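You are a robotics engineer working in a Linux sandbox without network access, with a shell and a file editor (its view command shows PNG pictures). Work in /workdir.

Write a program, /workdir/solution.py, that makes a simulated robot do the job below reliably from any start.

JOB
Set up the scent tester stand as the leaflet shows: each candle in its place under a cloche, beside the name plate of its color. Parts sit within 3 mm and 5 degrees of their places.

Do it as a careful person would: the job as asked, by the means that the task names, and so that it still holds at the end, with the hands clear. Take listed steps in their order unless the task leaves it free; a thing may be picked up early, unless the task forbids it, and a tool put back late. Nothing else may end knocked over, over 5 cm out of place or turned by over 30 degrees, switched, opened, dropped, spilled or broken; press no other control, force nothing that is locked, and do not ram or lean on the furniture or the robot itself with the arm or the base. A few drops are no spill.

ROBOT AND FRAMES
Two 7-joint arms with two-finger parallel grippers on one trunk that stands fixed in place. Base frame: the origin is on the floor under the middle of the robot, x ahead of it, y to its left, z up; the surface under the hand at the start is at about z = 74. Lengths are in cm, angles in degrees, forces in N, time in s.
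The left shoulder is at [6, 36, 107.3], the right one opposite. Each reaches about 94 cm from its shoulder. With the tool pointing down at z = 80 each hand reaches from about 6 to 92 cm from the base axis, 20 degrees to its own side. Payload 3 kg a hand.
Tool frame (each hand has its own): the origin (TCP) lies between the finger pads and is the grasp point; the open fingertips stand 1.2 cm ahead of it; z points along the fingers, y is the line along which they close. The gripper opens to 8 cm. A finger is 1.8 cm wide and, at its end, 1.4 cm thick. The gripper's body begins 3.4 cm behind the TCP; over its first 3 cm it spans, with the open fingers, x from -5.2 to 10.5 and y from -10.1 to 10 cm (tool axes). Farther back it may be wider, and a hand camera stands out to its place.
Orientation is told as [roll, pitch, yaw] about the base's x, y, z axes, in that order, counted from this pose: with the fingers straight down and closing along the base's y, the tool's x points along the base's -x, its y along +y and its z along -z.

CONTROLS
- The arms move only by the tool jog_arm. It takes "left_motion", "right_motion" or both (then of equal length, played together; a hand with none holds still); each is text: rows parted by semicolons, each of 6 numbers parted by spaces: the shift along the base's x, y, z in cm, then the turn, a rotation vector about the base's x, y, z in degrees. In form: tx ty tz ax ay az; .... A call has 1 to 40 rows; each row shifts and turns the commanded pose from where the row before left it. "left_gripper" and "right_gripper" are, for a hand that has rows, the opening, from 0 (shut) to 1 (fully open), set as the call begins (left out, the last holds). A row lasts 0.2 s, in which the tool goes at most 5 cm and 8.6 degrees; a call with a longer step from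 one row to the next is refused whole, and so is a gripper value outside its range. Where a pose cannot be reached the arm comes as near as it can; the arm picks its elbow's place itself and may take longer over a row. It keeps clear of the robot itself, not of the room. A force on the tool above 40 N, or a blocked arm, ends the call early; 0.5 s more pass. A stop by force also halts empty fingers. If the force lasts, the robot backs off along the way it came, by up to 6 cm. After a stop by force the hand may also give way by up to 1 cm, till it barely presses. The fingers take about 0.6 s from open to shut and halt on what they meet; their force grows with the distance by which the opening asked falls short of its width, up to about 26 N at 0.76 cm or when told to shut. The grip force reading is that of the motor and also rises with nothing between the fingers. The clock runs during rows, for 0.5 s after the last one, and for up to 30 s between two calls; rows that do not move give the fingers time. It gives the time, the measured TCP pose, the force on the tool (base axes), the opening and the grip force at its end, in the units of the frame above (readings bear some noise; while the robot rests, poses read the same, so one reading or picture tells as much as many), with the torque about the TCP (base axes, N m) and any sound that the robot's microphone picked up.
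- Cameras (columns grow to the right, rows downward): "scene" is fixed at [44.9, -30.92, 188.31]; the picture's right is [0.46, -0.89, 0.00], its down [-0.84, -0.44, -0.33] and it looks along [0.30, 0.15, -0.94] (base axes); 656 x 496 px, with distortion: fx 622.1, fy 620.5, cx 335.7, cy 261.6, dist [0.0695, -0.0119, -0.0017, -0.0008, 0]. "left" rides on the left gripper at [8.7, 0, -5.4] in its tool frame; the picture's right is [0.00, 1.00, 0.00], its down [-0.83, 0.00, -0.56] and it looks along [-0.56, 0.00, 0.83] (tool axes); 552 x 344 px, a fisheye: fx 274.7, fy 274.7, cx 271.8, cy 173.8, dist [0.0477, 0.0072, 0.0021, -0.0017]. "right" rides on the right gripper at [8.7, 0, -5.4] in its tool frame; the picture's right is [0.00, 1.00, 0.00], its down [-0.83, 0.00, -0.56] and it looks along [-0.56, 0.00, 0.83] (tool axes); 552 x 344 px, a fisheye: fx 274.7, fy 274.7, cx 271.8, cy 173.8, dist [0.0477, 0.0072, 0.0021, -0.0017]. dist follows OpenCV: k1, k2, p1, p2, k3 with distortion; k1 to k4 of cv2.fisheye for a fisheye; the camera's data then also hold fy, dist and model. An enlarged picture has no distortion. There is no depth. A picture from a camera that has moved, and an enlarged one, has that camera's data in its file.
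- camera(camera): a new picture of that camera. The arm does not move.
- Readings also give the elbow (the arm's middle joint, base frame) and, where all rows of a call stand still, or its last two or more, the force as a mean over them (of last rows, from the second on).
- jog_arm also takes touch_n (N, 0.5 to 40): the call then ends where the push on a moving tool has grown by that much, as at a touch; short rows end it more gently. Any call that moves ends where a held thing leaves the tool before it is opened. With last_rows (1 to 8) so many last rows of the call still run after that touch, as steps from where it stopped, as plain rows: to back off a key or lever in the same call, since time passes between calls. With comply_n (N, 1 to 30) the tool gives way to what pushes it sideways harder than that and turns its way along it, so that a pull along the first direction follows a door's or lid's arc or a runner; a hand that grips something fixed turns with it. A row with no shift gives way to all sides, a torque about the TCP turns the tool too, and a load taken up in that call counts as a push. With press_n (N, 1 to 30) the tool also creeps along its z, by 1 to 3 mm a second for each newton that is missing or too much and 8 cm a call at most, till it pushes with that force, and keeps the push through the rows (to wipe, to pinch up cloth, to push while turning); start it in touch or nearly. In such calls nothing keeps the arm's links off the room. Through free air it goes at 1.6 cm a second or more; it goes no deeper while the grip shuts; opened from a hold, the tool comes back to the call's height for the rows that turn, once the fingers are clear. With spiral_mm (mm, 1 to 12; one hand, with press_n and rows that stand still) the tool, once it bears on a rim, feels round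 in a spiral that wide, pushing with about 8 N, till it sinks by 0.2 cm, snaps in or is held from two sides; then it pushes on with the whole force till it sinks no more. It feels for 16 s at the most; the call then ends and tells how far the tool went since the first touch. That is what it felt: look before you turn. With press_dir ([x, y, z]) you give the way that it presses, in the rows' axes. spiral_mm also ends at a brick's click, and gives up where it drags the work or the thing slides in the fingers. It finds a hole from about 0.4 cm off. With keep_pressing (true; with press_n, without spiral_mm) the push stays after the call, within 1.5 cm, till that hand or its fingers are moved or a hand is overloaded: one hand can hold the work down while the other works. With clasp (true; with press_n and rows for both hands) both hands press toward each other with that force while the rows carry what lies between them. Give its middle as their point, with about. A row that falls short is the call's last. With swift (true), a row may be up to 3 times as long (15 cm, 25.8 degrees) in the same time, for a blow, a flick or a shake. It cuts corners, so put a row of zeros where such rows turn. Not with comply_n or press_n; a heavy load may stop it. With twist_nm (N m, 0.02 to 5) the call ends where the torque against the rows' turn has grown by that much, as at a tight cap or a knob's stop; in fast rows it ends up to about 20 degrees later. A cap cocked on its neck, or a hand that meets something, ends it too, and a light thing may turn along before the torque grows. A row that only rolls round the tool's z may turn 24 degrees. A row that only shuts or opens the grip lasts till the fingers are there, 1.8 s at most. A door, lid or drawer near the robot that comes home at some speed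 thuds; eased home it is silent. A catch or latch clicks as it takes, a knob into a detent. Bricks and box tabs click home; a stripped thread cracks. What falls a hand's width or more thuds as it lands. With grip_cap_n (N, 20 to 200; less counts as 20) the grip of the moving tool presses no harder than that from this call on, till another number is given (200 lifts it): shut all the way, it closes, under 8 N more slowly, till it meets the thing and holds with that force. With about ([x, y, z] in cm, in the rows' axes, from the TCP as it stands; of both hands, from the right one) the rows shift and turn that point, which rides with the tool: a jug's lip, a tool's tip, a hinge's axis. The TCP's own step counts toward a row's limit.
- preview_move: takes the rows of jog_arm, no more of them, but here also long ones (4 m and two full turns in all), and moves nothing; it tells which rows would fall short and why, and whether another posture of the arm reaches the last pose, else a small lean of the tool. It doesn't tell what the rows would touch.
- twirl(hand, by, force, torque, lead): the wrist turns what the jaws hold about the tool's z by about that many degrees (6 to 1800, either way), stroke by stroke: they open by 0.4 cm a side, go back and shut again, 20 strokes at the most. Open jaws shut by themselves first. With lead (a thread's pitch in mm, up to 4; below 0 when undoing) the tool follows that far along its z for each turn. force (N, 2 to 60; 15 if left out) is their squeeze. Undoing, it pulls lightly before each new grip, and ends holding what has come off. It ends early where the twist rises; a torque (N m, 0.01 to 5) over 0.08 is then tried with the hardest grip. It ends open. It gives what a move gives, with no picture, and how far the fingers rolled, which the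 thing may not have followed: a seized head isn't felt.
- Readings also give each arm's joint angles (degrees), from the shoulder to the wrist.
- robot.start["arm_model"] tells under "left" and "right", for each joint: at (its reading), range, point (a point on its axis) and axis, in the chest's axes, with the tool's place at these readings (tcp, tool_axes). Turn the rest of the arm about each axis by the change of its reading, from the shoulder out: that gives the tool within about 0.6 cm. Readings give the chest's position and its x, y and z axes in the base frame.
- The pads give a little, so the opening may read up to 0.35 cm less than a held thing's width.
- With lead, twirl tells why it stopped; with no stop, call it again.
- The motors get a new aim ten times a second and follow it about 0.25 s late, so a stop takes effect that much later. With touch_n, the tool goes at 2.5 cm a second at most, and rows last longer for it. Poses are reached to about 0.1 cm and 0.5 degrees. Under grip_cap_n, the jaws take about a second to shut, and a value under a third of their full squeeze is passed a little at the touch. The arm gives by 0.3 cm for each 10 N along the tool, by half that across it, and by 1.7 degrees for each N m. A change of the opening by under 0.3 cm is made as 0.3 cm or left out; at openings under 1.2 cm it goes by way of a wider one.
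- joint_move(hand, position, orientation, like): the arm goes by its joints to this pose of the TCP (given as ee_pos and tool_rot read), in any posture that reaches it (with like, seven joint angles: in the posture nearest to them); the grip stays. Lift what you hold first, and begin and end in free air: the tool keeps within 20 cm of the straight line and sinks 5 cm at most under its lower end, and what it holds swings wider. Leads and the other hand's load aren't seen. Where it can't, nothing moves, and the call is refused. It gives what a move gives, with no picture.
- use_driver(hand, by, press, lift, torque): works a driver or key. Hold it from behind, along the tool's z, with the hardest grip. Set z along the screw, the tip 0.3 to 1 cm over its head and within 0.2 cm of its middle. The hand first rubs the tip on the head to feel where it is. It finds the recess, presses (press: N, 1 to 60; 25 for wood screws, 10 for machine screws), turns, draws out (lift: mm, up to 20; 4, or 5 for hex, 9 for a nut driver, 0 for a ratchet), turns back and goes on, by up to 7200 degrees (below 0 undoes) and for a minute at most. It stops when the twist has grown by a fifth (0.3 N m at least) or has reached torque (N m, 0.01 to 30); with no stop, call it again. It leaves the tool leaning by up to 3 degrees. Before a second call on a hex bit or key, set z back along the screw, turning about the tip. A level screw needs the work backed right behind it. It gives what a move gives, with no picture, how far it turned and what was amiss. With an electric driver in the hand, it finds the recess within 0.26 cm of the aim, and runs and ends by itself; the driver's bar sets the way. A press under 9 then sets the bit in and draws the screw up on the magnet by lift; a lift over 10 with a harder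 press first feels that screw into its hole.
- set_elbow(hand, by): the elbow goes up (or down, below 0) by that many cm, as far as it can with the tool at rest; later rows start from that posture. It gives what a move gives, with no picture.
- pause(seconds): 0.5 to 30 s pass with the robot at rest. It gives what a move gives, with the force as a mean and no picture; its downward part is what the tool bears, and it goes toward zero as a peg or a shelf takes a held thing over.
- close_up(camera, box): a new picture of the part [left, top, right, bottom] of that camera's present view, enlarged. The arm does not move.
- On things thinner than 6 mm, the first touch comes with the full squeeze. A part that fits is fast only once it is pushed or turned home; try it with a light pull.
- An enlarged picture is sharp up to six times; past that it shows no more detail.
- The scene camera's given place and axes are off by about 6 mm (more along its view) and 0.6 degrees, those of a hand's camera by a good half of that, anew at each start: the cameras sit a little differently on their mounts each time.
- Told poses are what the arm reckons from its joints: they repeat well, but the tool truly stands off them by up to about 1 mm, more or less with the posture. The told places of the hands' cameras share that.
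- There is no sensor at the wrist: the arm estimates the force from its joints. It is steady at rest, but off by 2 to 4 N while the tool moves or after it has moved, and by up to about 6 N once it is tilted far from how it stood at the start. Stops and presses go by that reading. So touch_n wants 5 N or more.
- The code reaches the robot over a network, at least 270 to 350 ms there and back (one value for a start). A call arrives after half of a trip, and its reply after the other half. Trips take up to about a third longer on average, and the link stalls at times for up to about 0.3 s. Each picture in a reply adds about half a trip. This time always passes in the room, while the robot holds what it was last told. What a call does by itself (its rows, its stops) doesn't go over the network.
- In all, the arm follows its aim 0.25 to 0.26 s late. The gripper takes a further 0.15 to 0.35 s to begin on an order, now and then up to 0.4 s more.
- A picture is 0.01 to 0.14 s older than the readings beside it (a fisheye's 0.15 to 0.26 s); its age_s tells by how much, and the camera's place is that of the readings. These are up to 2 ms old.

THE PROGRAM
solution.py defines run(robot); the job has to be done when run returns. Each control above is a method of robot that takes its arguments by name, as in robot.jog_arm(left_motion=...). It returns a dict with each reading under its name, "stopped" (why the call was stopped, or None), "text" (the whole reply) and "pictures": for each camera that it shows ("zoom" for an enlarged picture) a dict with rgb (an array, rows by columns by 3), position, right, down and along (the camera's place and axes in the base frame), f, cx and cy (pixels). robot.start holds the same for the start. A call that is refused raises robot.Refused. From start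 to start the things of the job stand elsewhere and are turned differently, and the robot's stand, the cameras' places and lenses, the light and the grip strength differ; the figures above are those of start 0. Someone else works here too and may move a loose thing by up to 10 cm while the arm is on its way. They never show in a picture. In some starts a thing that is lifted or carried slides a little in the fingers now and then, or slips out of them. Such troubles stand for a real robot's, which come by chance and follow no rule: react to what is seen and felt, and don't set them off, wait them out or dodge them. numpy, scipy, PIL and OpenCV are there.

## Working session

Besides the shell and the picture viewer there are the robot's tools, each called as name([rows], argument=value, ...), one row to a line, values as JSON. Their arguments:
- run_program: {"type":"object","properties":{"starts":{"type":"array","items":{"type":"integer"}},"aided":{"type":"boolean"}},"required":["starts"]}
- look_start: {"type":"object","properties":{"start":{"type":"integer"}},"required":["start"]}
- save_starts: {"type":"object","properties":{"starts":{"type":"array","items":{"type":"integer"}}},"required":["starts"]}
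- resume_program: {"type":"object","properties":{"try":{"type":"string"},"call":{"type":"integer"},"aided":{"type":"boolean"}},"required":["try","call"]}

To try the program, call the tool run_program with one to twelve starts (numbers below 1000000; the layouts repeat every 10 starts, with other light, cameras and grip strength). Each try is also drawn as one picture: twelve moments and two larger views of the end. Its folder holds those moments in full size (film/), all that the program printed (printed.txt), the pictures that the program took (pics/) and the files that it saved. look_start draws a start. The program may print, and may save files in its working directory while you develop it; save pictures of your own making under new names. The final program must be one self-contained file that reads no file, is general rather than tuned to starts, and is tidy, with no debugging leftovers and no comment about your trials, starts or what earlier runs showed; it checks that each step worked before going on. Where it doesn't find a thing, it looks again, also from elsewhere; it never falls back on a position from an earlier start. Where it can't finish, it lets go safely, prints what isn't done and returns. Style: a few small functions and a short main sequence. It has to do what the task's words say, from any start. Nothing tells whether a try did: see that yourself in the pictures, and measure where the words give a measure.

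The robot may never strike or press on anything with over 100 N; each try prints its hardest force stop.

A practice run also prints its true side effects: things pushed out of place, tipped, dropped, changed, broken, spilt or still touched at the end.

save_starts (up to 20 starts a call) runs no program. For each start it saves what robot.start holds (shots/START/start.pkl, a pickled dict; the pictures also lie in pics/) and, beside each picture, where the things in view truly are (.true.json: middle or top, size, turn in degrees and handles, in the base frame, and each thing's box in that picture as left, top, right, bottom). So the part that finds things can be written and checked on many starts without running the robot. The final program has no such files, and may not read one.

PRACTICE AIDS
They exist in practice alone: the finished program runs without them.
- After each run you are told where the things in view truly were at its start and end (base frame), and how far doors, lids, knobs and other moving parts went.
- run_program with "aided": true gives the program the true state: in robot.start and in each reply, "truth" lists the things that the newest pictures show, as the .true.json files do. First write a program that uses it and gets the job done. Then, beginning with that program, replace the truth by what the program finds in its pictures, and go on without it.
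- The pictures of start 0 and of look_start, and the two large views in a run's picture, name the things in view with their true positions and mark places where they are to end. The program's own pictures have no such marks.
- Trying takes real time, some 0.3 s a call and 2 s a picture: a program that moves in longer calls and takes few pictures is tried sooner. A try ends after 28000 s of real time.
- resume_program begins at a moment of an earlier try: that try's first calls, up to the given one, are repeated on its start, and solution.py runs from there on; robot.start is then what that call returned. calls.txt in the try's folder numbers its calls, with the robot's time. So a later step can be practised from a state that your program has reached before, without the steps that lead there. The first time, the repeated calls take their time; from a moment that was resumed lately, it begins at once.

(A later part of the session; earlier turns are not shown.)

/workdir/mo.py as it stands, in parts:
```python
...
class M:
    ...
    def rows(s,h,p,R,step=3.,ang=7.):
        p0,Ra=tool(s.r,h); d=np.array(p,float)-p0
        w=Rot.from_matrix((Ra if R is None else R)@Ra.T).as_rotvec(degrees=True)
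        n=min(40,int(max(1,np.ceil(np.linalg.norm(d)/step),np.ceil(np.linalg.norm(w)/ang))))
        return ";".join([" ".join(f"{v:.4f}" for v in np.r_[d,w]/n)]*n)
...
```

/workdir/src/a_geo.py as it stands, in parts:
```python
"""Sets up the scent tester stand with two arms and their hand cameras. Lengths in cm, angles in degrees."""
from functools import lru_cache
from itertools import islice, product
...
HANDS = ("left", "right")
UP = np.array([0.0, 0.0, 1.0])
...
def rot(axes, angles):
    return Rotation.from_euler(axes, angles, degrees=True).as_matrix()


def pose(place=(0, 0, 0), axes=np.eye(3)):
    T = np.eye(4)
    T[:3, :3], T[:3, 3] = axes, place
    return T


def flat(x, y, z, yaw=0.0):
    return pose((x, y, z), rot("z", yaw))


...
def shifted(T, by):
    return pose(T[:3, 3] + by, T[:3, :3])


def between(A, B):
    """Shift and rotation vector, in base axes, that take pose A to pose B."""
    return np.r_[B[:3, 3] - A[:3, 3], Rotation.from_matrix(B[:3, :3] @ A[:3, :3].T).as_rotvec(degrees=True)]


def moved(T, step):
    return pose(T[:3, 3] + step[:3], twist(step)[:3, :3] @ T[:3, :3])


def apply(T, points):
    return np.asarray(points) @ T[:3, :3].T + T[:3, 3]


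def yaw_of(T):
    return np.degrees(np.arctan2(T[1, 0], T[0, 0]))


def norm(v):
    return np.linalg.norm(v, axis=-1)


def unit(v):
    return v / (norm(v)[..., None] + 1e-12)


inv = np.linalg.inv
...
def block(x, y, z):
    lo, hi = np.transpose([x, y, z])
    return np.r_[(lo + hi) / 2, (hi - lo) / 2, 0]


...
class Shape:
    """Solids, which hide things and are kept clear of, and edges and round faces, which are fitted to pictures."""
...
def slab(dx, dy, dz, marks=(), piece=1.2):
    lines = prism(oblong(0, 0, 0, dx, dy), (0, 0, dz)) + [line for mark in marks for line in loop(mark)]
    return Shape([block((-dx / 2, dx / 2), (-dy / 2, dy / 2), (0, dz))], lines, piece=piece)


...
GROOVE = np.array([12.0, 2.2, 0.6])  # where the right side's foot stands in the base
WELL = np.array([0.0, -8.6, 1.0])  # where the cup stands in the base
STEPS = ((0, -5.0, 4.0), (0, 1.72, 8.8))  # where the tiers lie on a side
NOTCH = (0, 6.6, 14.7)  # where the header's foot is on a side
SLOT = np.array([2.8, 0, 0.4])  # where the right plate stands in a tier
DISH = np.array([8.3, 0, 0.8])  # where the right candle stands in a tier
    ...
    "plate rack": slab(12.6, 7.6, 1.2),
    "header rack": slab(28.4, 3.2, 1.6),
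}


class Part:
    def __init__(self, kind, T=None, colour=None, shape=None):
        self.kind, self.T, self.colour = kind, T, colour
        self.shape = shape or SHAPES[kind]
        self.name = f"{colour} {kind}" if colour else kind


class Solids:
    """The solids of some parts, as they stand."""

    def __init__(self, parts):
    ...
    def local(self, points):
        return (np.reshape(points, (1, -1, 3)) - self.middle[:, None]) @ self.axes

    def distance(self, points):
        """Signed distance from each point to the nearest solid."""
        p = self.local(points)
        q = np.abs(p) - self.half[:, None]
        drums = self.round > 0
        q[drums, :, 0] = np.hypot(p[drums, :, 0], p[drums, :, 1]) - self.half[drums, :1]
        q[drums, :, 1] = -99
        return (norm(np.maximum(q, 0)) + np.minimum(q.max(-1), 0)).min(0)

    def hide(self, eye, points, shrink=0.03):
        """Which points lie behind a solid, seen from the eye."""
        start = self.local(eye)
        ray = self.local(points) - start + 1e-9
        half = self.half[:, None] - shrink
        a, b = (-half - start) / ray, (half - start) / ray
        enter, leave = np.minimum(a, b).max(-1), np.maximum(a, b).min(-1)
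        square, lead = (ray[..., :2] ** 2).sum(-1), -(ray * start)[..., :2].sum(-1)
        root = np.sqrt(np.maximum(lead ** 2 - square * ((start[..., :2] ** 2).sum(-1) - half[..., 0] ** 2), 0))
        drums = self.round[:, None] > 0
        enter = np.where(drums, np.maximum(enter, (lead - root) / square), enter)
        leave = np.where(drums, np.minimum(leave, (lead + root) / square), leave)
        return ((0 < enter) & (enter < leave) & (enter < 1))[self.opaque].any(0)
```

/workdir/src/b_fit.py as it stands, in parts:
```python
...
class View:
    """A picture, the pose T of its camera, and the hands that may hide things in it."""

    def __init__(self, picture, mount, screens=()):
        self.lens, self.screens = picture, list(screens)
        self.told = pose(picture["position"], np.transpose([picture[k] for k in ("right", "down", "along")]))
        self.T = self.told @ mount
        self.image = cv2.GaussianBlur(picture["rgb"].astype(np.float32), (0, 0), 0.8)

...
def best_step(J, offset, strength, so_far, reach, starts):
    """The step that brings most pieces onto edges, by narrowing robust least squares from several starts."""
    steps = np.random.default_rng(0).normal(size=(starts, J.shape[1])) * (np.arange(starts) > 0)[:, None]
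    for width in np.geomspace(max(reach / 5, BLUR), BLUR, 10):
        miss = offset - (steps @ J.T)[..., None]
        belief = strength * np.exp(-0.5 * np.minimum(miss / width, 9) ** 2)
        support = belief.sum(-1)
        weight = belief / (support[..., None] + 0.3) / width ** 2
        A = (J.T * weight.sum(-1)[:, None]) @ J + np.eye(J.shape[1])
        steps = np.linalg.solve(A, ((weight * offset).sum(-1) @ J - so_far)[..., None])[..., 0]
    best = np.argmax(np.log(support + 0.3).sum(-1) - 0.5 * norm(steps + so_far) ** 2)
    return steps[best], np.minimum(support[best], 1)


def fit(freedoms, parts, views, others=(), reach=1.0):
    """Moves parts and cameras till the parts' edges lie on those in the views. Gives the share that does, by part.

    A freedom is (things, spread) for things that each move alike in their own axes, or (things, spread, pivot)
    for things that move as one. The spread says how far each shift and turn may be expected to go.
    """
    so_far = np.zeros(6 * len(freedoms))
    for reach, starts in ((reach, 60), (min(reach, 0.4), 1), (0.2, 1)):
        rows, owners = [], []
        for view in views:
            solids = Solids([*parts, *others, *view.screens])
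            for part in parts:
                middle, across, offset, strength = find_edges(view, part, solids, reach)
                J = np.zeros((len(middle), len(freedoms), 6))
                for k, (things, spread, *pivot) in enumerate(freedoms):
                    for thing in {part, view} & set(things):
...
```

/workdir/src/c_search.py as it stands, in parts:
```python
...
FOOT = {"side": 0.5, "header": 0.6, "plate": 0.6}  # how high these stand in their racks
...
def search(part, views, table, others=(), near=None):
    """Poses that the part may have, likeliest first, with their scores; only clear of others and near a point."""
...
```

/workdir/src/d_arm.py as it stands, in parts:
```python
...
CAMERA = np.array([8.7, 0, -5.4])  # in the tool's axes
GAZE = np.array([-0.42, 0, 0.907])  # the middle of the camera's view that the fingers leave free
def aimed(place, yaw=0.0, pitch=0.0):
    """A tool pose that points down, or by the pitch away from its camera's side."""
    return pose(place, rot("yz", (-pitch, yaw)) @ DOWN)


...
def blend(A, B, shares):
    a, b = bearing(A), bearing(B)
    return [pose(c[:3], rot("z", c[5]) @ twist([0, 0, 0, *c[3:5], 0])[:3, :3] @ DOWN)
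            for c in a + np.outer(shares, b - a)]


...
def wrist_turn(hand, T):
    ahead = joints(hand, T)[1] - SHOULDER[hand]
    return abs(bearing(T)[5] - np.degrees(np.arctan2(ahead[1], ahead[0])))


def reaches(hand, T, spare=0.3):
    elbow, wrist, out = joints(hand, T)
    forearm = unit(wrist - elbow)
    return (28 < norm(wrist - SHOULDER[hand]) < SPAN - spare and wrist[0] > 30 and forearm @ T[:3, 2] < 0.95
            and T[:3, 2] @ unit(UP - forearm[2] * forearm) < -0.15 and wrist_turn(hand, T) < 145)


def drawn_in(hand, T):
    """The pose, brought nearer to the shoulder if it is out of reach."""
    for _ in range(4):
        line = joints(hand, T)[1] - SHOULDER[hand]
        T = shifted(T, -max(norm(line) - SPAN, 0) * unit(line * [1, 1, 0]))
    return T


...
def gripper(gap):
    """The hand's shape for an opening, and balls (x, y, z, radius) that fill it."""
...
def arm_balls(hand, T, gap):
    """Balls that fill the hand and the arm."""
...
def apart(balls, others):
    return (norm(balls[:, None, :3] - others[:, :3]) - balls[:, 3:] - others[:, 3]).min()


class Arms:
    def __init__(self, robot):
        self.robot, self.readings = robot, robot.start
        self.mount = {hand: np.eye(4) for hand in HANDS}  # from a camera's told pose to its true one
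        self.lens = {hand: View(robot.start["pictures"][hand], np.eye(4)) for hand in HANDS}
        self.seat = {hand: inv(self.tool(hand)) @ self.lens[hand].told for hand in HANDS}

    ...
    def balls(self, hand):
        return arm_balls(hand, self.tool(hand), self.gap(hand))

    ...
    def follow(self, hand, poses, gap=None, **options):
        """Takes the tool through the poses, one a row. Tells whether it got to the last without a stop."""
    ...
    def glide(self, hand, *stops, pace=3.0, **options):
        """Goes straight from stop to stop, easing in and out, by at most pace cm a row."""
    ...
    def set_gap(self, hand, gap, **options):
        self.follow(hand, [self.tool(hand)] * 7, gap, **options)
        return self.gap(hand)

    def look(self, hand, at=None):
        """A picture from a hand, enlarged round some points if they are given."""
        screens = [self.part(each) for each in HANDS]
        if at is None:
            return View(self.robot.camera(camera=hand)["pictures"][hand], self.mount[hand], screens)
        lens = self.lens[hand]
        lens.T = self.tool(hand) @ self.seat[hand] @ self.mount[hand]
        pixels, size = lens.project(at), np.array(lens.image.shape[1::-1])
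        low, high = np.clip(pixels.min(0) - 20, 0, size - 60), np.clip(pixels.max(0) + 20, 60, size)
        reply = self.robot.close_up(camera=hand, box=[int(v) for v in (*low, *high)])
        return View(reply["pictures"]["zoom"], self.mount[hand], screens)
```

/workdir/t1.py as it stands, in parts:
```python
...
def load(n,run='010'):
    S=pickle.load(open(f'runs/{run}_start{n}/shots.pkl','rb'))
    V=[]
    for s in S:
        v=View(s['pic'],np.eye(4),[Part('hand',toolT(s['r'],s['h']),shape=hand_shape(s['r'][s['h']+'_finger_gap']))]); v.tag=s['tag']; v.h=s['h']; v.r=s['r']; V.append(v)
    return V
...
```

View /workdir/tmp/a.png

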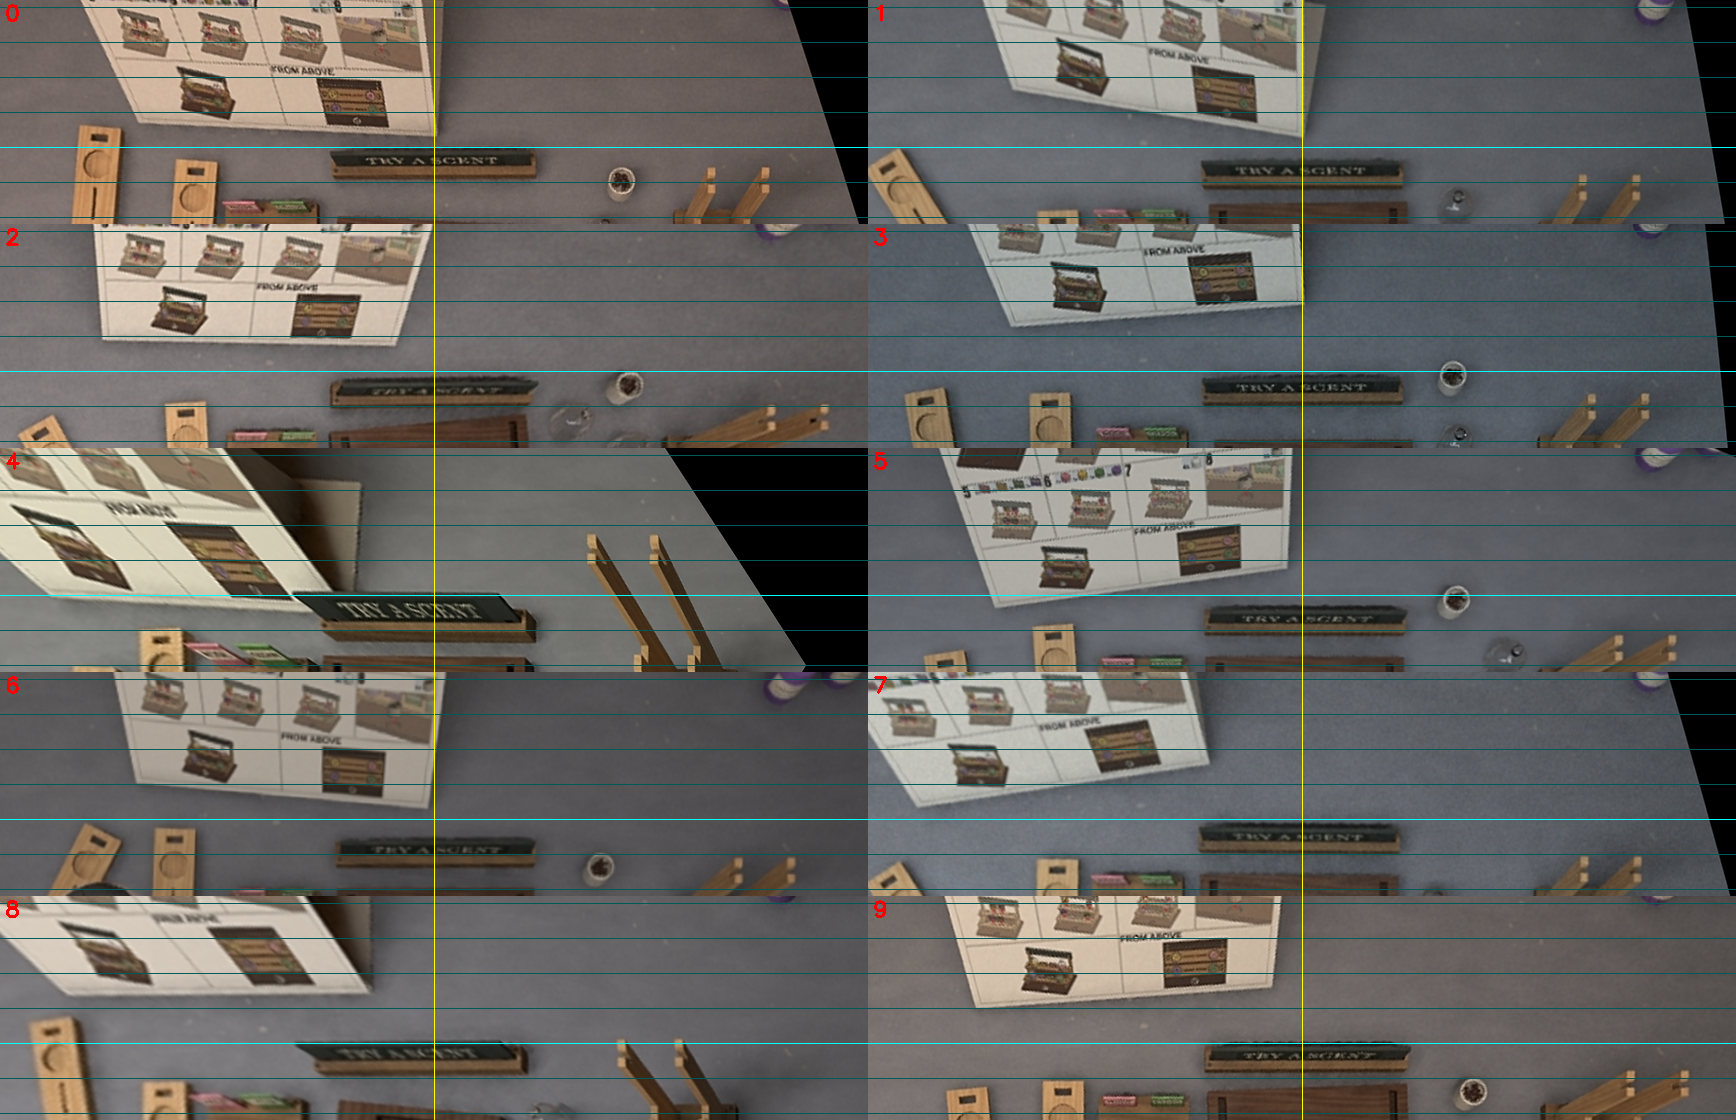

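```bash
cd /workdir; python - <<'EOF'
s=open('src/a_geo.py').read()
a=s.index('    def distance(self, points):'); b=s.index('    def hide(')
s=s[:a]+'''    def distances(self, points):
        """Signed distance from each solid to each point."""
        p = self.local(points)
        q = np.abs(p) - self.half[:, None]
        drums = self.round > 0
        q[drums, :, 0] = np.hypot(p[drums, :, 0], p[drums, :, 1]) - self.half[drums, :1]
        q[drums, :, 1] = -99
        return norm(np.maximum(q, 0)) + np.minimum(q.max(-1), 0)

    def distance(self, points):
        return self.distances(points).min(0)

    def room(self, balls):
        """The room between each solid and some balls."""
        return (self.distances(balls[:, :3]) - balls[:, 3]).min(1)

'''+s[b:]
s=s.replace('''        self.name = f"{colour} {kind}" if colour else kind
''','''        self.name = f"{colour} {kind}" if colour else kind
        self.round = kind in ("candle", "cloche", "cup")

    def points(self, T=None):
        return apply(self.T if T is None else T, np.r_[self.shape.pieces[:, 0], self.shape.skin[0][::41]])
''')
s=s.replace('''    "header rack": slab(28.4, 3.2, 1.6),
''','''    "header rack": slab(28.4, 3.2, 1.6),
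    "table": Shape([block((-99, 99), (-99, 99), (-9, 0))]),
''')
open('src/a_geo.py','w').write(s)
s=open('src/b_fit.py').read()
s=s.replace("* (np.arange(starts) > 0)[:, None]","* np.linspace(0, 1.5, starts)[:, None]").replace("((reach, 60),","((reach, 100),")
open('src/b_fit.py','w').write(s)
EOF
cat > src/e_bench.py <<'EOF'


# ---------------------------------------------------------------- knowing what stands where

HOME = {"left": aimed((48, 50, 108)), "right": aimed((48, -60, 108))}
STATIONS = {"left": (44, 24, 4, -15), "right": (-14, -33, -52, -71)}
OTHER = {"left": "right", "right": "left"}
COLOURS = ("green", "purple", "pink", "yellow")

# How far a pose may be off: shifts along and turns about its own axes.
LOOSE = np.array([0.5, 0.5, 0.03, 0.1, 0.1, 3])
RACKED = np.array([0.4, 0.4, 0.05, 1, 1, 3])
HELD = np.array([0.4, 0.1, 0.4, 1.2, 4, 1])
STAND = np.array([0.15, 0.15, 0.08, 0, 0, 0.3])
PLAY = np.array([0.03, 0.03, 0.02, 0.15, 0.15, 0.1])
MOUNT = np.array([0.3, 0.3, 0.4, 0.4, 0.4, 0.4])
SLOP = np.array([0.06, 0.06, 0.06, 0.06, 0.06, 0.06])
SEEN = 0.35  # a part is there if this share of its edges is


class Trouble(Exception):
    pass


def viewing(target, yaw, pitch, distance):
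    """The tool pose whose camera looks at a point."""
    T = aimed(target, yaw, pitch)
    return shifted(T, -T[:3, :3] @ (distance * GAZE + CAMERA))


class Bench(Arms):
    def __init__(self, robot):
        super().__init__(robot)
        self.table = 74.0
        self.parts = []  # all that has been found
        self.stand = []  # the base and the parts in place on it

    def around(self, *without):
        return [Part("table", pose(self.table * UP))] + [part for part in self.parts if part not in without]

    def way(self, hand, T, load=None):
        """Stops on the way to a pose: up, across above everything, and down."""
        here = self.tool(hand)
        points = gripper(8.0)[1][:, :3] if load is None else apply(inv(here), load.points())
        ends = [shifted(P, max(self.table + 22.5 - min(apply(P, points)[:, 2].min(), P[2, 3] - 2), 0) * UP)
                for P in (here, T)]
        return [*ends, T]

    def travel(self, hand, T, load=None, **options):
        if not self.glide(hand, *self.way(hand, T, load), pace=4.5 if load is None else 2.5, **options):
            raise Trouble(f"the {hand} hand was held up on its way")

    def go_home(self, hand):
        if norm(between(self.tool(hand), HOME[hand])) > 2:
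            self.travel(hand, HOME[hand])

    def visit(self, hand, T, **options):
        self.go_home(OTHER[hand])
        self.travel(hand, drawn_in(hand, T), **options)
        return self.look(hand)

    def overview(self, near=None):
        """Pictures from a row of places over the table, or from those near a point."""
        return [self.visit(hand, aimed((58, y, 106)), gap=8) for hand in HANDS for y in STATIONS[hand]
                if near is None or abs(y - near[1]) < 30]

    def circle(self, hand, target):
        """Pictures of a point from several sides."""
        turn = 1 if hand == "right" else -1
        return [self.visit(hand, viewing(target, yaw * turn, pitch, 32), gap=8)
                for yaw, pitch in ((-25, -15), (25, -25), (80, -10), (30, 18))]

    def refit(self, part, views, reach=1.2):
        """Fits a part that stands by itself, and gives the share of its edges that is seen."""
        cameras = [view.T for view in views]
        freedoms = [([part], RACKED if part.kind in FOOT else LOOSE)] + [([view], SLOP) for view in views]
        share = fit(freedoms, [part], views, self.around(part), reach)[part]
        for view, T in zip(views, cameras):
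            view.T = T
        return share

    def find(self, part, views, near=None):
        """Searches the views for a part, and takes the likeliest pose if its edges are there."""
        others, best = [p for p in self.parts if p is not part and "rack" not in p.kind], (0, part.T)
        for T, score in islice(search(part, views, self.table, others, near), 6 if part.kind == "side" else 2):
            for turn in (0, 180) if part.kind == "base" else (0,):
                part.T = T @ flat(0, 0, 0, turn)
                share = self.refit(part, sorted(views, key=lambda view: norm(view.T[:3, 3] - T[:3, 3]))[:6])
                if share > SEEN and score > 0.15 and share * score > best[0]:
                    best = (share * score, part.T)
        part.T = best[1]
        return best[0] > 0

    def find_again(self, part):
        """Looks for a part round its last place, then from other sides, then all over the table."""
        near = part.T[:3, 3] * [1, 1, 0] + self.table * UP
        views = self.overview(near)
        if not self.find(part, views, near):
            views += self.circle("left" if near[1] > 0 else "right", near)
            if not self.find(part, views, near) and not self.find(part, views + self.overview()):
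                raise Trouble(f"the {part.name} is not to be seen")

    def add(self, part, views):
        """Finds a part for the first time; if need be with more pictures, which are added to the views."""
        for hand, y in (("right", -45), ("left", 20), ("right", -15), (None, None)):
            if self.find(part, views):
                self.parts.append(part)
                return part
            if hand:
                views += self.circle(hand, np.array([72, y, self.table + 4]))
        raise Trouble(f"no {part.name} is to be seen")

    def calibrate(self, base, views):
        """Learns from pictures of the base how the cameras sit on the hands, and how high the table is."""
        for hand in HANDS[::-1]:
            views += self.circle(hand, base.T[:3, 3])
        mine = [[view for view in views if view.hand == hand] for hand in HANDS]
        fit([([base], np.array([0.5, 0.5, 0.2, 0, 0, 1]))] + [(group, MOUNT) for group in mine], [base], views, reach=1.5)
        self.mount = {hand: inv(group[0].told) @ group[0].T for hand, group in zip(HANDS, mine)}
        self.table = base.T[2, 3]

    def survey(self):
        """Finds the whole kit, and the racks that hold some of it."""
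        views = self.overview()
        self.stand = [self.add(Part("base"), views)]
        self.calibrate(self.stand[0], views)
        for kind, colour in [("tier", None)] * 2 + list(product(["candle"], COLOURS)):
            self.add(Part(kind, colour=colour), views)
        for kind, colours in (("header", [None]), ("side", [None] * 2), ("plate", COLOURS)):
            racked = [self.add(Part(kind, colour=colour), views).T for colour in colours]
            self.parts.append(Part(f"{kind} rack", flat(*np.mean(racked, 0)[:2, 3], self.table, yaw_of(sum(racked)))))
        for kind in ["cup"] + ["cloche"] * 4:
            self.add(Part(kind), views)

    def kit(self, kind, colour=None):
        return [part for part in self.parts if (part.kind, part.colour) == (kind, colour) and part not in self.stand]

    def viewpoint(self, hand, part, tools):
        """Where a hand sees most of a part, from another side than the other hand, which is to take these poses."""
        worker = np.concatenate([arm_balls(OTHER[hand], T, 8) for T in tools])
        worker = worker[worker[:, 3] > 0.5][::2]
        points, solids = part.points(), Solids(self.around())
        screens = Solids(self.around(part) + [self.part(OTHER[hand], tools[0])])
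        target, options = points.mean(0), []
        for yaw, pitch, distance in product(range(-120, 121, 20), (10, 25, 40), (25, 33)):
            T = viewing(target, yaw, pitch, distance)
            if reaches(hand, T):
                eye = apply(T, CAMERA)
                across = norm(np.cross(unit(eye - target), unit(apply(tools[0], CAMERA) - target)))
                options.append((np.mean(~screens.hide(eye, points)) * (0.6 + across) - distance / 80, T))
        for _, T in sorted(options, key=lambda option: -option[0]):
            stops = self.way(hand, T)
            passed = [arm_balls(hand, P, 8) for P in [T, *blend(*stops[:2], (1, 0.75, 0.5, 0.25))]]
            if all(solids.room(balls).min() > 2.5 and apart(balls[::2], worker) > 3 for balls in passed):
                return T
        raise Trouble(f"the {hand} hand has no view of the {part.name}")

    def measure(self, part, hand, supports=(), spread=HELD):
        """Fits a part at a hand, and with the other hand's help the parts of the stand that are to bear it."""
        views, tool = [self.look(hand)], self.tool(hand)
        freedoms = [([part], spread, tool)]
        if supports:
            near = part.points()
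            views.append(self.look(OTHER[hand], np.concatenate([near + step for step in np.r_[np.eye(3), -np.eye(3)] * 4])))
            freedoms += [(self.stand, STAND, self.stand[0].T)] + [([view], SLOP) for view in views]
            freedoms += [([support], PLAY) for support in supports if support.kind != "base"]
        fitted = [part, *supports]
        return fit(freedoms, fitted, views, self.around(*fitted), 1.5)
EOF
python - <<'EOF'
s=open('/workdir/src/b_fit.py').read()
s=s.replace('''    def __init__(self, picture, mount, screens=()):
        self.lens, self.screens = picture, list(screens)''','''    def __init__(self, hand, picture, mount=np.eye(4), screens=()):
        self.hand, self.lens, self.screens = hand, picture, list(screens)''')
open('/workdir/src/b_fit.py','w').write(s)
s=open('/workdir/src/d_arm.py').read()
s=s.replace('View(robot.start["pictures"][hand], np.eye(4))','View(hand, robot.start["pictures"][hand])').replace('View(self.robot.camera','View(hand, self.robot.camera').replace('View(reply[','View(hand, reply[')
open('/workdir/src/d_arm.py','w').write(s)
s=open('/workdir/t1.py').read()
s=s.replace("View(s['pic'],","View(s['h'],s['pic'],")
open('/workdir/t1.py','w').write(s)
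EOF
cat > src/f_plan.py <<'EOF'


# ---------------------------------------------------------------- choosing grips and places

# A hold: the tool's yaw on the part, the width between the pads, their x and y, and the height of the fingertips.
Hold = namedtuple("Hold", "yaw width x y tips cost drop", defaults=(0, 0))
HOLDS = {
    "side": [Hold(90, 0.9, 0, 1.7, 7.3)],
    "tier": [Hold(0, 5.8, x, 0, 0.2, abs(x) / 5) for x in (0, -2, 2, -4, 4)],
    "header": [Hold(yaw, 0.6, 0, 0, tips, cost) for yaw in (0, 180) for tips, cost in ((2.4, 0), (3.2, 1))],
    "plate": [Hold(yaw, 0.3, 0, 0, 2.5) for yaw in (0, 180)] + [Hold(90, 4.4, 0, 0, 2.4), Hold(90, 4.4, 0, 0, 3.45, 3, 0.7)],
    "candle": [Hold(0, 3.8, 0, 0, 0.8)],
    "cloche": [Hold(0, 1.54, 0, 0, 5.05)],
    "cup": [Hold(0, 3.6, 0, 0, 1.2)],
}
Plan = namedtuple("Plan", "cost hand hold gap grip start end")  # start and end are turns of the part, in its own axes


def turns(part):
    """The turns that leave a part looking the same."""
    return [flat(0, 0, 0, yaw) for yaw in range(0, 360, 15 if part.round else 180 if part.kind == "tier" else 360)]


def tilts():
    """A header beyond reach is pinched askew, and rights itself between the pads as it leaves its rack."""
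    return [pose(3.45 * UP) @ pose(axes=rot("x", angle)) @ pose(-3.45 * UP) for angle in range(20, 35, 2)]


def backed(T, distance):
    return T @ pose(-distance * UP)


def strain(hand, T, gap, solids):
    """What it costs to bring a hand to a pose along its fingers and to leave upward; inf if it can't be done."""
    if not reaches(hand, T, 0.1):
        return np.inf
    room = np.inf
    for P in [T, *(backed(T, d) for d in (2, 6, 12)), shifted(T, 4 * UP), shifted(T, 10 * UP), shifted(backed(T, 12), 6 * UP)]:
        room = np.minimum(room, solids.room(arm_balls(hand, drawn_in(hand, P), gap)))
        if room.min() < 0.04:
            return np.inf
    return (np.maximum(1.2 - room, 0) ** 2).sum() + wrist_turn(hand, T) / 300 + (not reaches(hand, T, 0.7))


def plan_move(bench, part, start, end, without=()):
    """The easiest way to take a part from one pose to another, or None."""
    racked = part.kind == "header" and start[0, 3] > 88
    others, best = bench.around(part, *without), None
    for hand, hold, pitch in product(HANDS, HOLDS[part.kind], (0, 10, -10, 18, -18, 25, -25, 30, 35)):
        height = hold.tips + 1.2 * np.cos(np.radians(pitch)) + 0.9 * abs(np.sin(np.radians(pitch)))
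        grip, gap = aimed((hold.x, hold.y, height), hold.yaw, pitch), max(hold.width + 0.8, 3 if racked else 2)
        cost, chosen = hold.cost + abs(pitch) / 50, []
        for T, options in ((shifted(end, hold.drop * UP), turns(part)), (start, tilts() if racked else turns(part))):
            if best and cost > best.cost or cost == np.inf:
                break
            solids = Solids(others + [Part(part.kind, T)])
            costs = [strain(hand, T @ turn @ grip, gap, solids) + 10 * (1 - turn[2, 2]) for turn in options]
            cost, chosen = cost + min(costs), [options[np.argmin(costs)]] + chosen
        if cost < (best.cost if best else np.inf):
            best = Plan(cost, hand, hold, gap, grip, *chosen)
    return best


def free_places(bench, part, keep_off=()):
    """Poses on the table with room all round for a part, the nearest first."""
    middle, solids = bench.stand[0].T[1, 3], Solids([*bench.around(part)[1:], *keep_off])
    places = []
    for x, y, yaw in product(range(59, 80, 3), np.arange(-58, 56, 2) + middle, (0,) if part.round else (0, 180, -90)):
        T = flat(x, y, bench.table, yaw)
        points = part.points(T)[::3]
        room = solids.distance(points).min()
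        if room > 2 and points[:, 0].min() > 56 and np.abs(points[:, 1] - middle).max() < 62:
            places.append((norm(T[:2, 3] - part.T[:2, 3]) - 10 * min(room, 6), T))
    return [T for _, T in sorted(places, key=lambda place: place[0])]
EOF
sed -i 's/^from functools import lru_cache/from collections import namedtuple\nfrom functools import lru_cache/' src/a_geo.py
cat > src/g_job.py <<'EOF'


# ---------------------------------------------------------------- handling

ENTRY = {"side": 1.0, "tier": 1.4, "header": 3.3, "plate": 0.8, "candle": 0.5, "cloche": 2.5, "cup": 0.6}  # depth of seat
PUSH = {"side": 12, "tier": 12, "header": 12}  # force that ends a descent, if not the gentle one
GENTLE = 8


def error(part, goal):
    """How far any point of a part is from where it belongs."""
    if part.round:
        return norm(apply(part.T, [0 * UP, 3 * UP]) - apply(goal, [0 * UP, 3 * UP])).max()
    return norm(part.points() - part.points(goal)).max()


def holds(bench, hand, width):
    return max(width - 0.5, 0.08) < bench.gap(hand) < width + 0.5


def pick(bench, part, plan):
    """Looks at a part, takes it and lifts it. Gives False, with empty hands, if it is not where it was."""
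    hand, before = plan.hand, part.T
    view = bench.visit(hand, backed(part.T @ plan.start @ plan.grip, 12), gap=plan.gap,
                       grip_cap_n=200 if part.kind in ("side", "tier") else 20)
    if bench.refit(part, [view]) < SEEN:
        part.T = before
        bench.find_again(part)
    if error(part, before) > 1:
        return False
    T = part.T @ plan.start @ plan.grip
    if not (bench.glide(hand, backed(T, 4), pace=1.5) and bench.glide(hand, T, pace=0.4, touch_n=GENTLE)):
        raise Trouble(f"the fingers met something at the {part.name}")
    bench.set_gap(hand, 0)
    if not holds(bench, hand, plan.hold.width):
        raise Trouble(f"the fingers missed the {part.name}")
    grip = inv(part.T @ plan.start) @ bench.tool(hand)
    bench.glide(hand, shifted(T, 3 * UP), shifted(T, 8 * UP), pace=1)
    part.T = bench.tool(hand) @ inv(grip)
    if not holds(bench, hand, plan.hold.width) or bench.measure(part, hand)[part] < SEEN:
        raise Trouble(f"the {part.name} did not come along")
    return True


def carry(bench, part, hand, goal, far=False, **options):
    """Moves a hand so that its part comes to a pose."""
    grip = inv(part.T) @ bench.tool(hand)
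    try:
        return bench.travel(hand, drawn_in(hand, goal @ grip), part) if far else bench.glide(hand, goal @ grip, **options)
    finally:
        part.T = bench.tool(hand) @ inv(grip)


def release(bench, plan):
    bench.set_gap(plan.hand, plan.gap)
    tool = bench.tool(plan.hand)
    bench.glide(plan.hand, backed(tool, 3), backed(tool, 10), pace=1)


def set_down(bench, part, plan, place):
    """Stands the held part on the table."""
    hand, goal = plan.hand, place @ plan.end
    carry(bench, part, hand, shifted(goal, 4 * UP), far=True)
    if not holds(bench, hand, plan.hold.width) or bench.measure(part, hand)[part] < SEEN:
        raise Trouble(f"the {part.name} was lost on the way")
    carry(bench, part, hand, shifted(goal, 1 * UP), pace=1)
    carry(bench, part, hand, shifted(goal, -0.2 * UP), pace=0.1, touch_n=GENTLE)
    release(bench, plan)
    part.T = goal


def insert(bench, part, plan, seat, supports):
    """Brings the held part over its seat, lines it up by both cameras, lowers it and lets go once it is home."""
    hand, entry = plan.hand, ENTRY[part.kind]

    def goal(height=0.0):
        return shifted(seat() @ plan.end, height * UP)

    def measure(spread=HELD):
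        shares = bench.measure(part, hand, supports, spread)
        if shares[part] < SEEN or spread is HELD and not holds(bench, hand, plan.hold.width):
            raise Trouble(f"the {part.name} is lost")

    carry(bench, part, hand, shifted(goal(entry + 2.5), -0.8 * seat()[:3, 1]), far=True)
    tool = goal() @ inv(part.T) @ bench.tool(hand)
    tools = [tool, bench.tool(hand), backed(tool, 10)]
    bench.travel(OTHER[hand], bench.viewpoint(OTHER[hand], Part(part.kind, goal(entry / 2)), tools), gap=8)
    for _ in range(4):
        for _ in range(4):
            measure()
            if error(part, goal(entry + 0.4)) < 0.2:
                break
            carry(bench, part, hand, goal(entry + 0.4), pace=0.5, touch_n=GENTLE)
        carry(bench, part, hand, goal(entry + 0.3), pace=0.2)
        carry(bench, part, hand, goal(plan.hold.drop or -0.15), pace=0.15, touch_n=PUSH.get(part.kind, GENTLE))
        measure()
        if error(part, goal(plan.hold.drop)) < 0.3:
            break
        carry(bench, part, hand, shifted(part.T, (entry + 0.6) * UP), pace=0.5)
    else:
        raise Trouble(f"the {part.name} does not go home")
    release(bench, plan)
    part.T = goal()
    measure(HELD / 2)
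    if error(part, goal()) > 0.3:
        raise Trouble(f"the {part.name} does not sit right")


def put_aside(bench, part, keep_off=(), then=None):
    """Moves a part to a free place on the table; if asked, to one from where it can be taken on to a pose."""
    def step():
        for place in free_places(bench, part, keep_off)[:60:3]:
            plan = plan_move(bench, part, part.T, place)
            if plan and (then is None or plan_move(bench, part, place, then)):
                return pick(bench, part, plan) and (set_down(bench, part, plan, place) or True)
        raise Trouble(f"there is no way to move the {part.name}")
    persist(bench, part, step)


def install(bench, part, seat, supports):
    """Puts a part in its seat, which is a function of the supports as they stand."""
    def step():
        plan = plan_move(bench, part, part.T, seat())
        if plan is None:
            return put_aside(bench, part, then=seat())
        return pick(bench, part, plan) and (insert(bench, part, plan, seat, supports) or True)
    persist(bench, part, step)
    bench.stand.append(part)
    return part


def persist(bench, part, step):
    for _ in range(5):
        if step():
            return
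    raise Trouble(f"the {part.name} could not be moved")


def slide_base(bench, base):
    """Clears the way and draws the base, by its round well, square to the robot and near enough for both arms."""
    def sweep(y):
        near, square = flat(66.8, y, bench.table, yaw_of(base.T)), flat(66.8, y, bench.table, -90)
        return [moved(A, between(A, B) * share) for A, B in ((base.T, near), (near, square))
                for share in np.linspace(0, 1, int(norm(between(A, B)) / 0.8) + 2)[1:]]

    def in_way(poses):
        swept = Solids([Part("base", T) for T in poses])
        return [p for p in bench.around(base)[1:] if swept.distance(p.points()).min() < (1 if p.round else 0.4)]

    poses = min((sweep(base.T[1, 3] + dy) for dy in (0, -1, 1, -2, 2, -3)),
                key=lambda poses: sum(1 if p.round else 99 for p in in_way(poses)))
    for part in in_way(poses):
        put_aside(bench, part, [Part("base", T) for T in [base.T, *poses[::4], poses[-1]]])
    solids = Solids(bench.around(base))
    hooks = [(hand, aimed(WELL + [0, 0, 1.4], yaw)) for hand in HANDS for yaw in range(0, 360, 30)]
    hand, hook = min(hooks, key=lambda h: sum(strain(h[0], T @ h[1], 1, solids) for T in (base.T, poses[len(poses) // 2], poses[-1])))
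    bench.refit(base, [bench.visit(hand, backed(base.T @ hook, 15), gap=0, grip_cap_n=200)])
    if not (bench.glide(hand, backed(base.T @ hook, 3)) and bench.glide(hand, base.T @ hook, pace=0.2, touch_n=GENTLE)):
        raise Trouble("the fingers missed the base's well")
    bench.set_gap(hand, 2)
    bench.follow(hand, [T @ hook for T in sweep(poses[-1][1, 3])])
    base.T = bench.tool(hand) @ inv(hook)
    base.T = flat(*base.T[:2, 3], bench.table, yaw_of(base.T))
    bench.set_gap(hand, 0)
    bench.glide(hand, backed(bench.tool(hand), 4), pace=1)
    if bench.refit(base, [bench.visit(hand, viewing(base.T[:3, 3], 0, 0, 30), gap=8)], 2) < SEEN or error(base, poses[-1]) > 1:
        raise Trouble("the base did not follow")


# ---------------------------------------------------------------- the job


def on(support, place):
    return lambda: support.T @ pose(place)


def across(sides, place):
    """A seat that spans the same place on the left and on the right side."""
    def seat():
        left, right = (apply(side.T, place) for side in sides)
        return flat(*(left + right) / 2, np.degrees(np.arctan2(*(right - left)[1::-1])))
    return seat


def assemble(bench):
    bench.survey()
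    base, header = bench.stand[0], bench.kit("header")[0]
    slide_base(bench, base)
    put_aside(bench, header)  # once the sides stand, the arm can't get at the header's rack
    sides = [install(bench, side, on(base, GROOVE * [x, 1, 1]), [base])
             for x, side in zip((-1, 1), sorted(bench.kit("side"), key=lambda part: -part.T[1, 3]))]
    lower, upper = (install(bench, tier, across(sides, step), [base, *sides]) for tier, step in zip(bench.kit("tier"), STEPS))
    install(bench, header, across(sides, NOTCH), [upper, *sides])
    places = {"green": (lower, 1), "purple": (lower, -1), "pink": (upper, 1), "yellow": (upper, -1)}
    for kind, place in (("plate", SLOT), ("candle", DISH)):
        for colour, (tier, x) in places.items():
            install(bench, bench.kit(kind, colour)[0], on(tier, place * [x, 1, 1]), [base, tier])
    for tier, x in places.values():
        cloche = min(bench.kit("cloche"), key=lambda part: norm(part.T[:3, 3] - base.T[:3, 3]))
        install(bench, cloche, on(tier, (DISH[0] * x, 0, 1.2)), [base, tier])
    install(bench, bench.kit("cup")[0], on(base, WELL), [base, lower])


def run(robot):
    bench = Bench(robot)
    try:
        assemble(bench)
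        print("The stand is set up.")
    except Trouble as trouble:
        print(f"Not finished: {trouble}.")
    for hand in HANDS:
        bench.go_home(hand)
EOF
```

```text
(no output)
```

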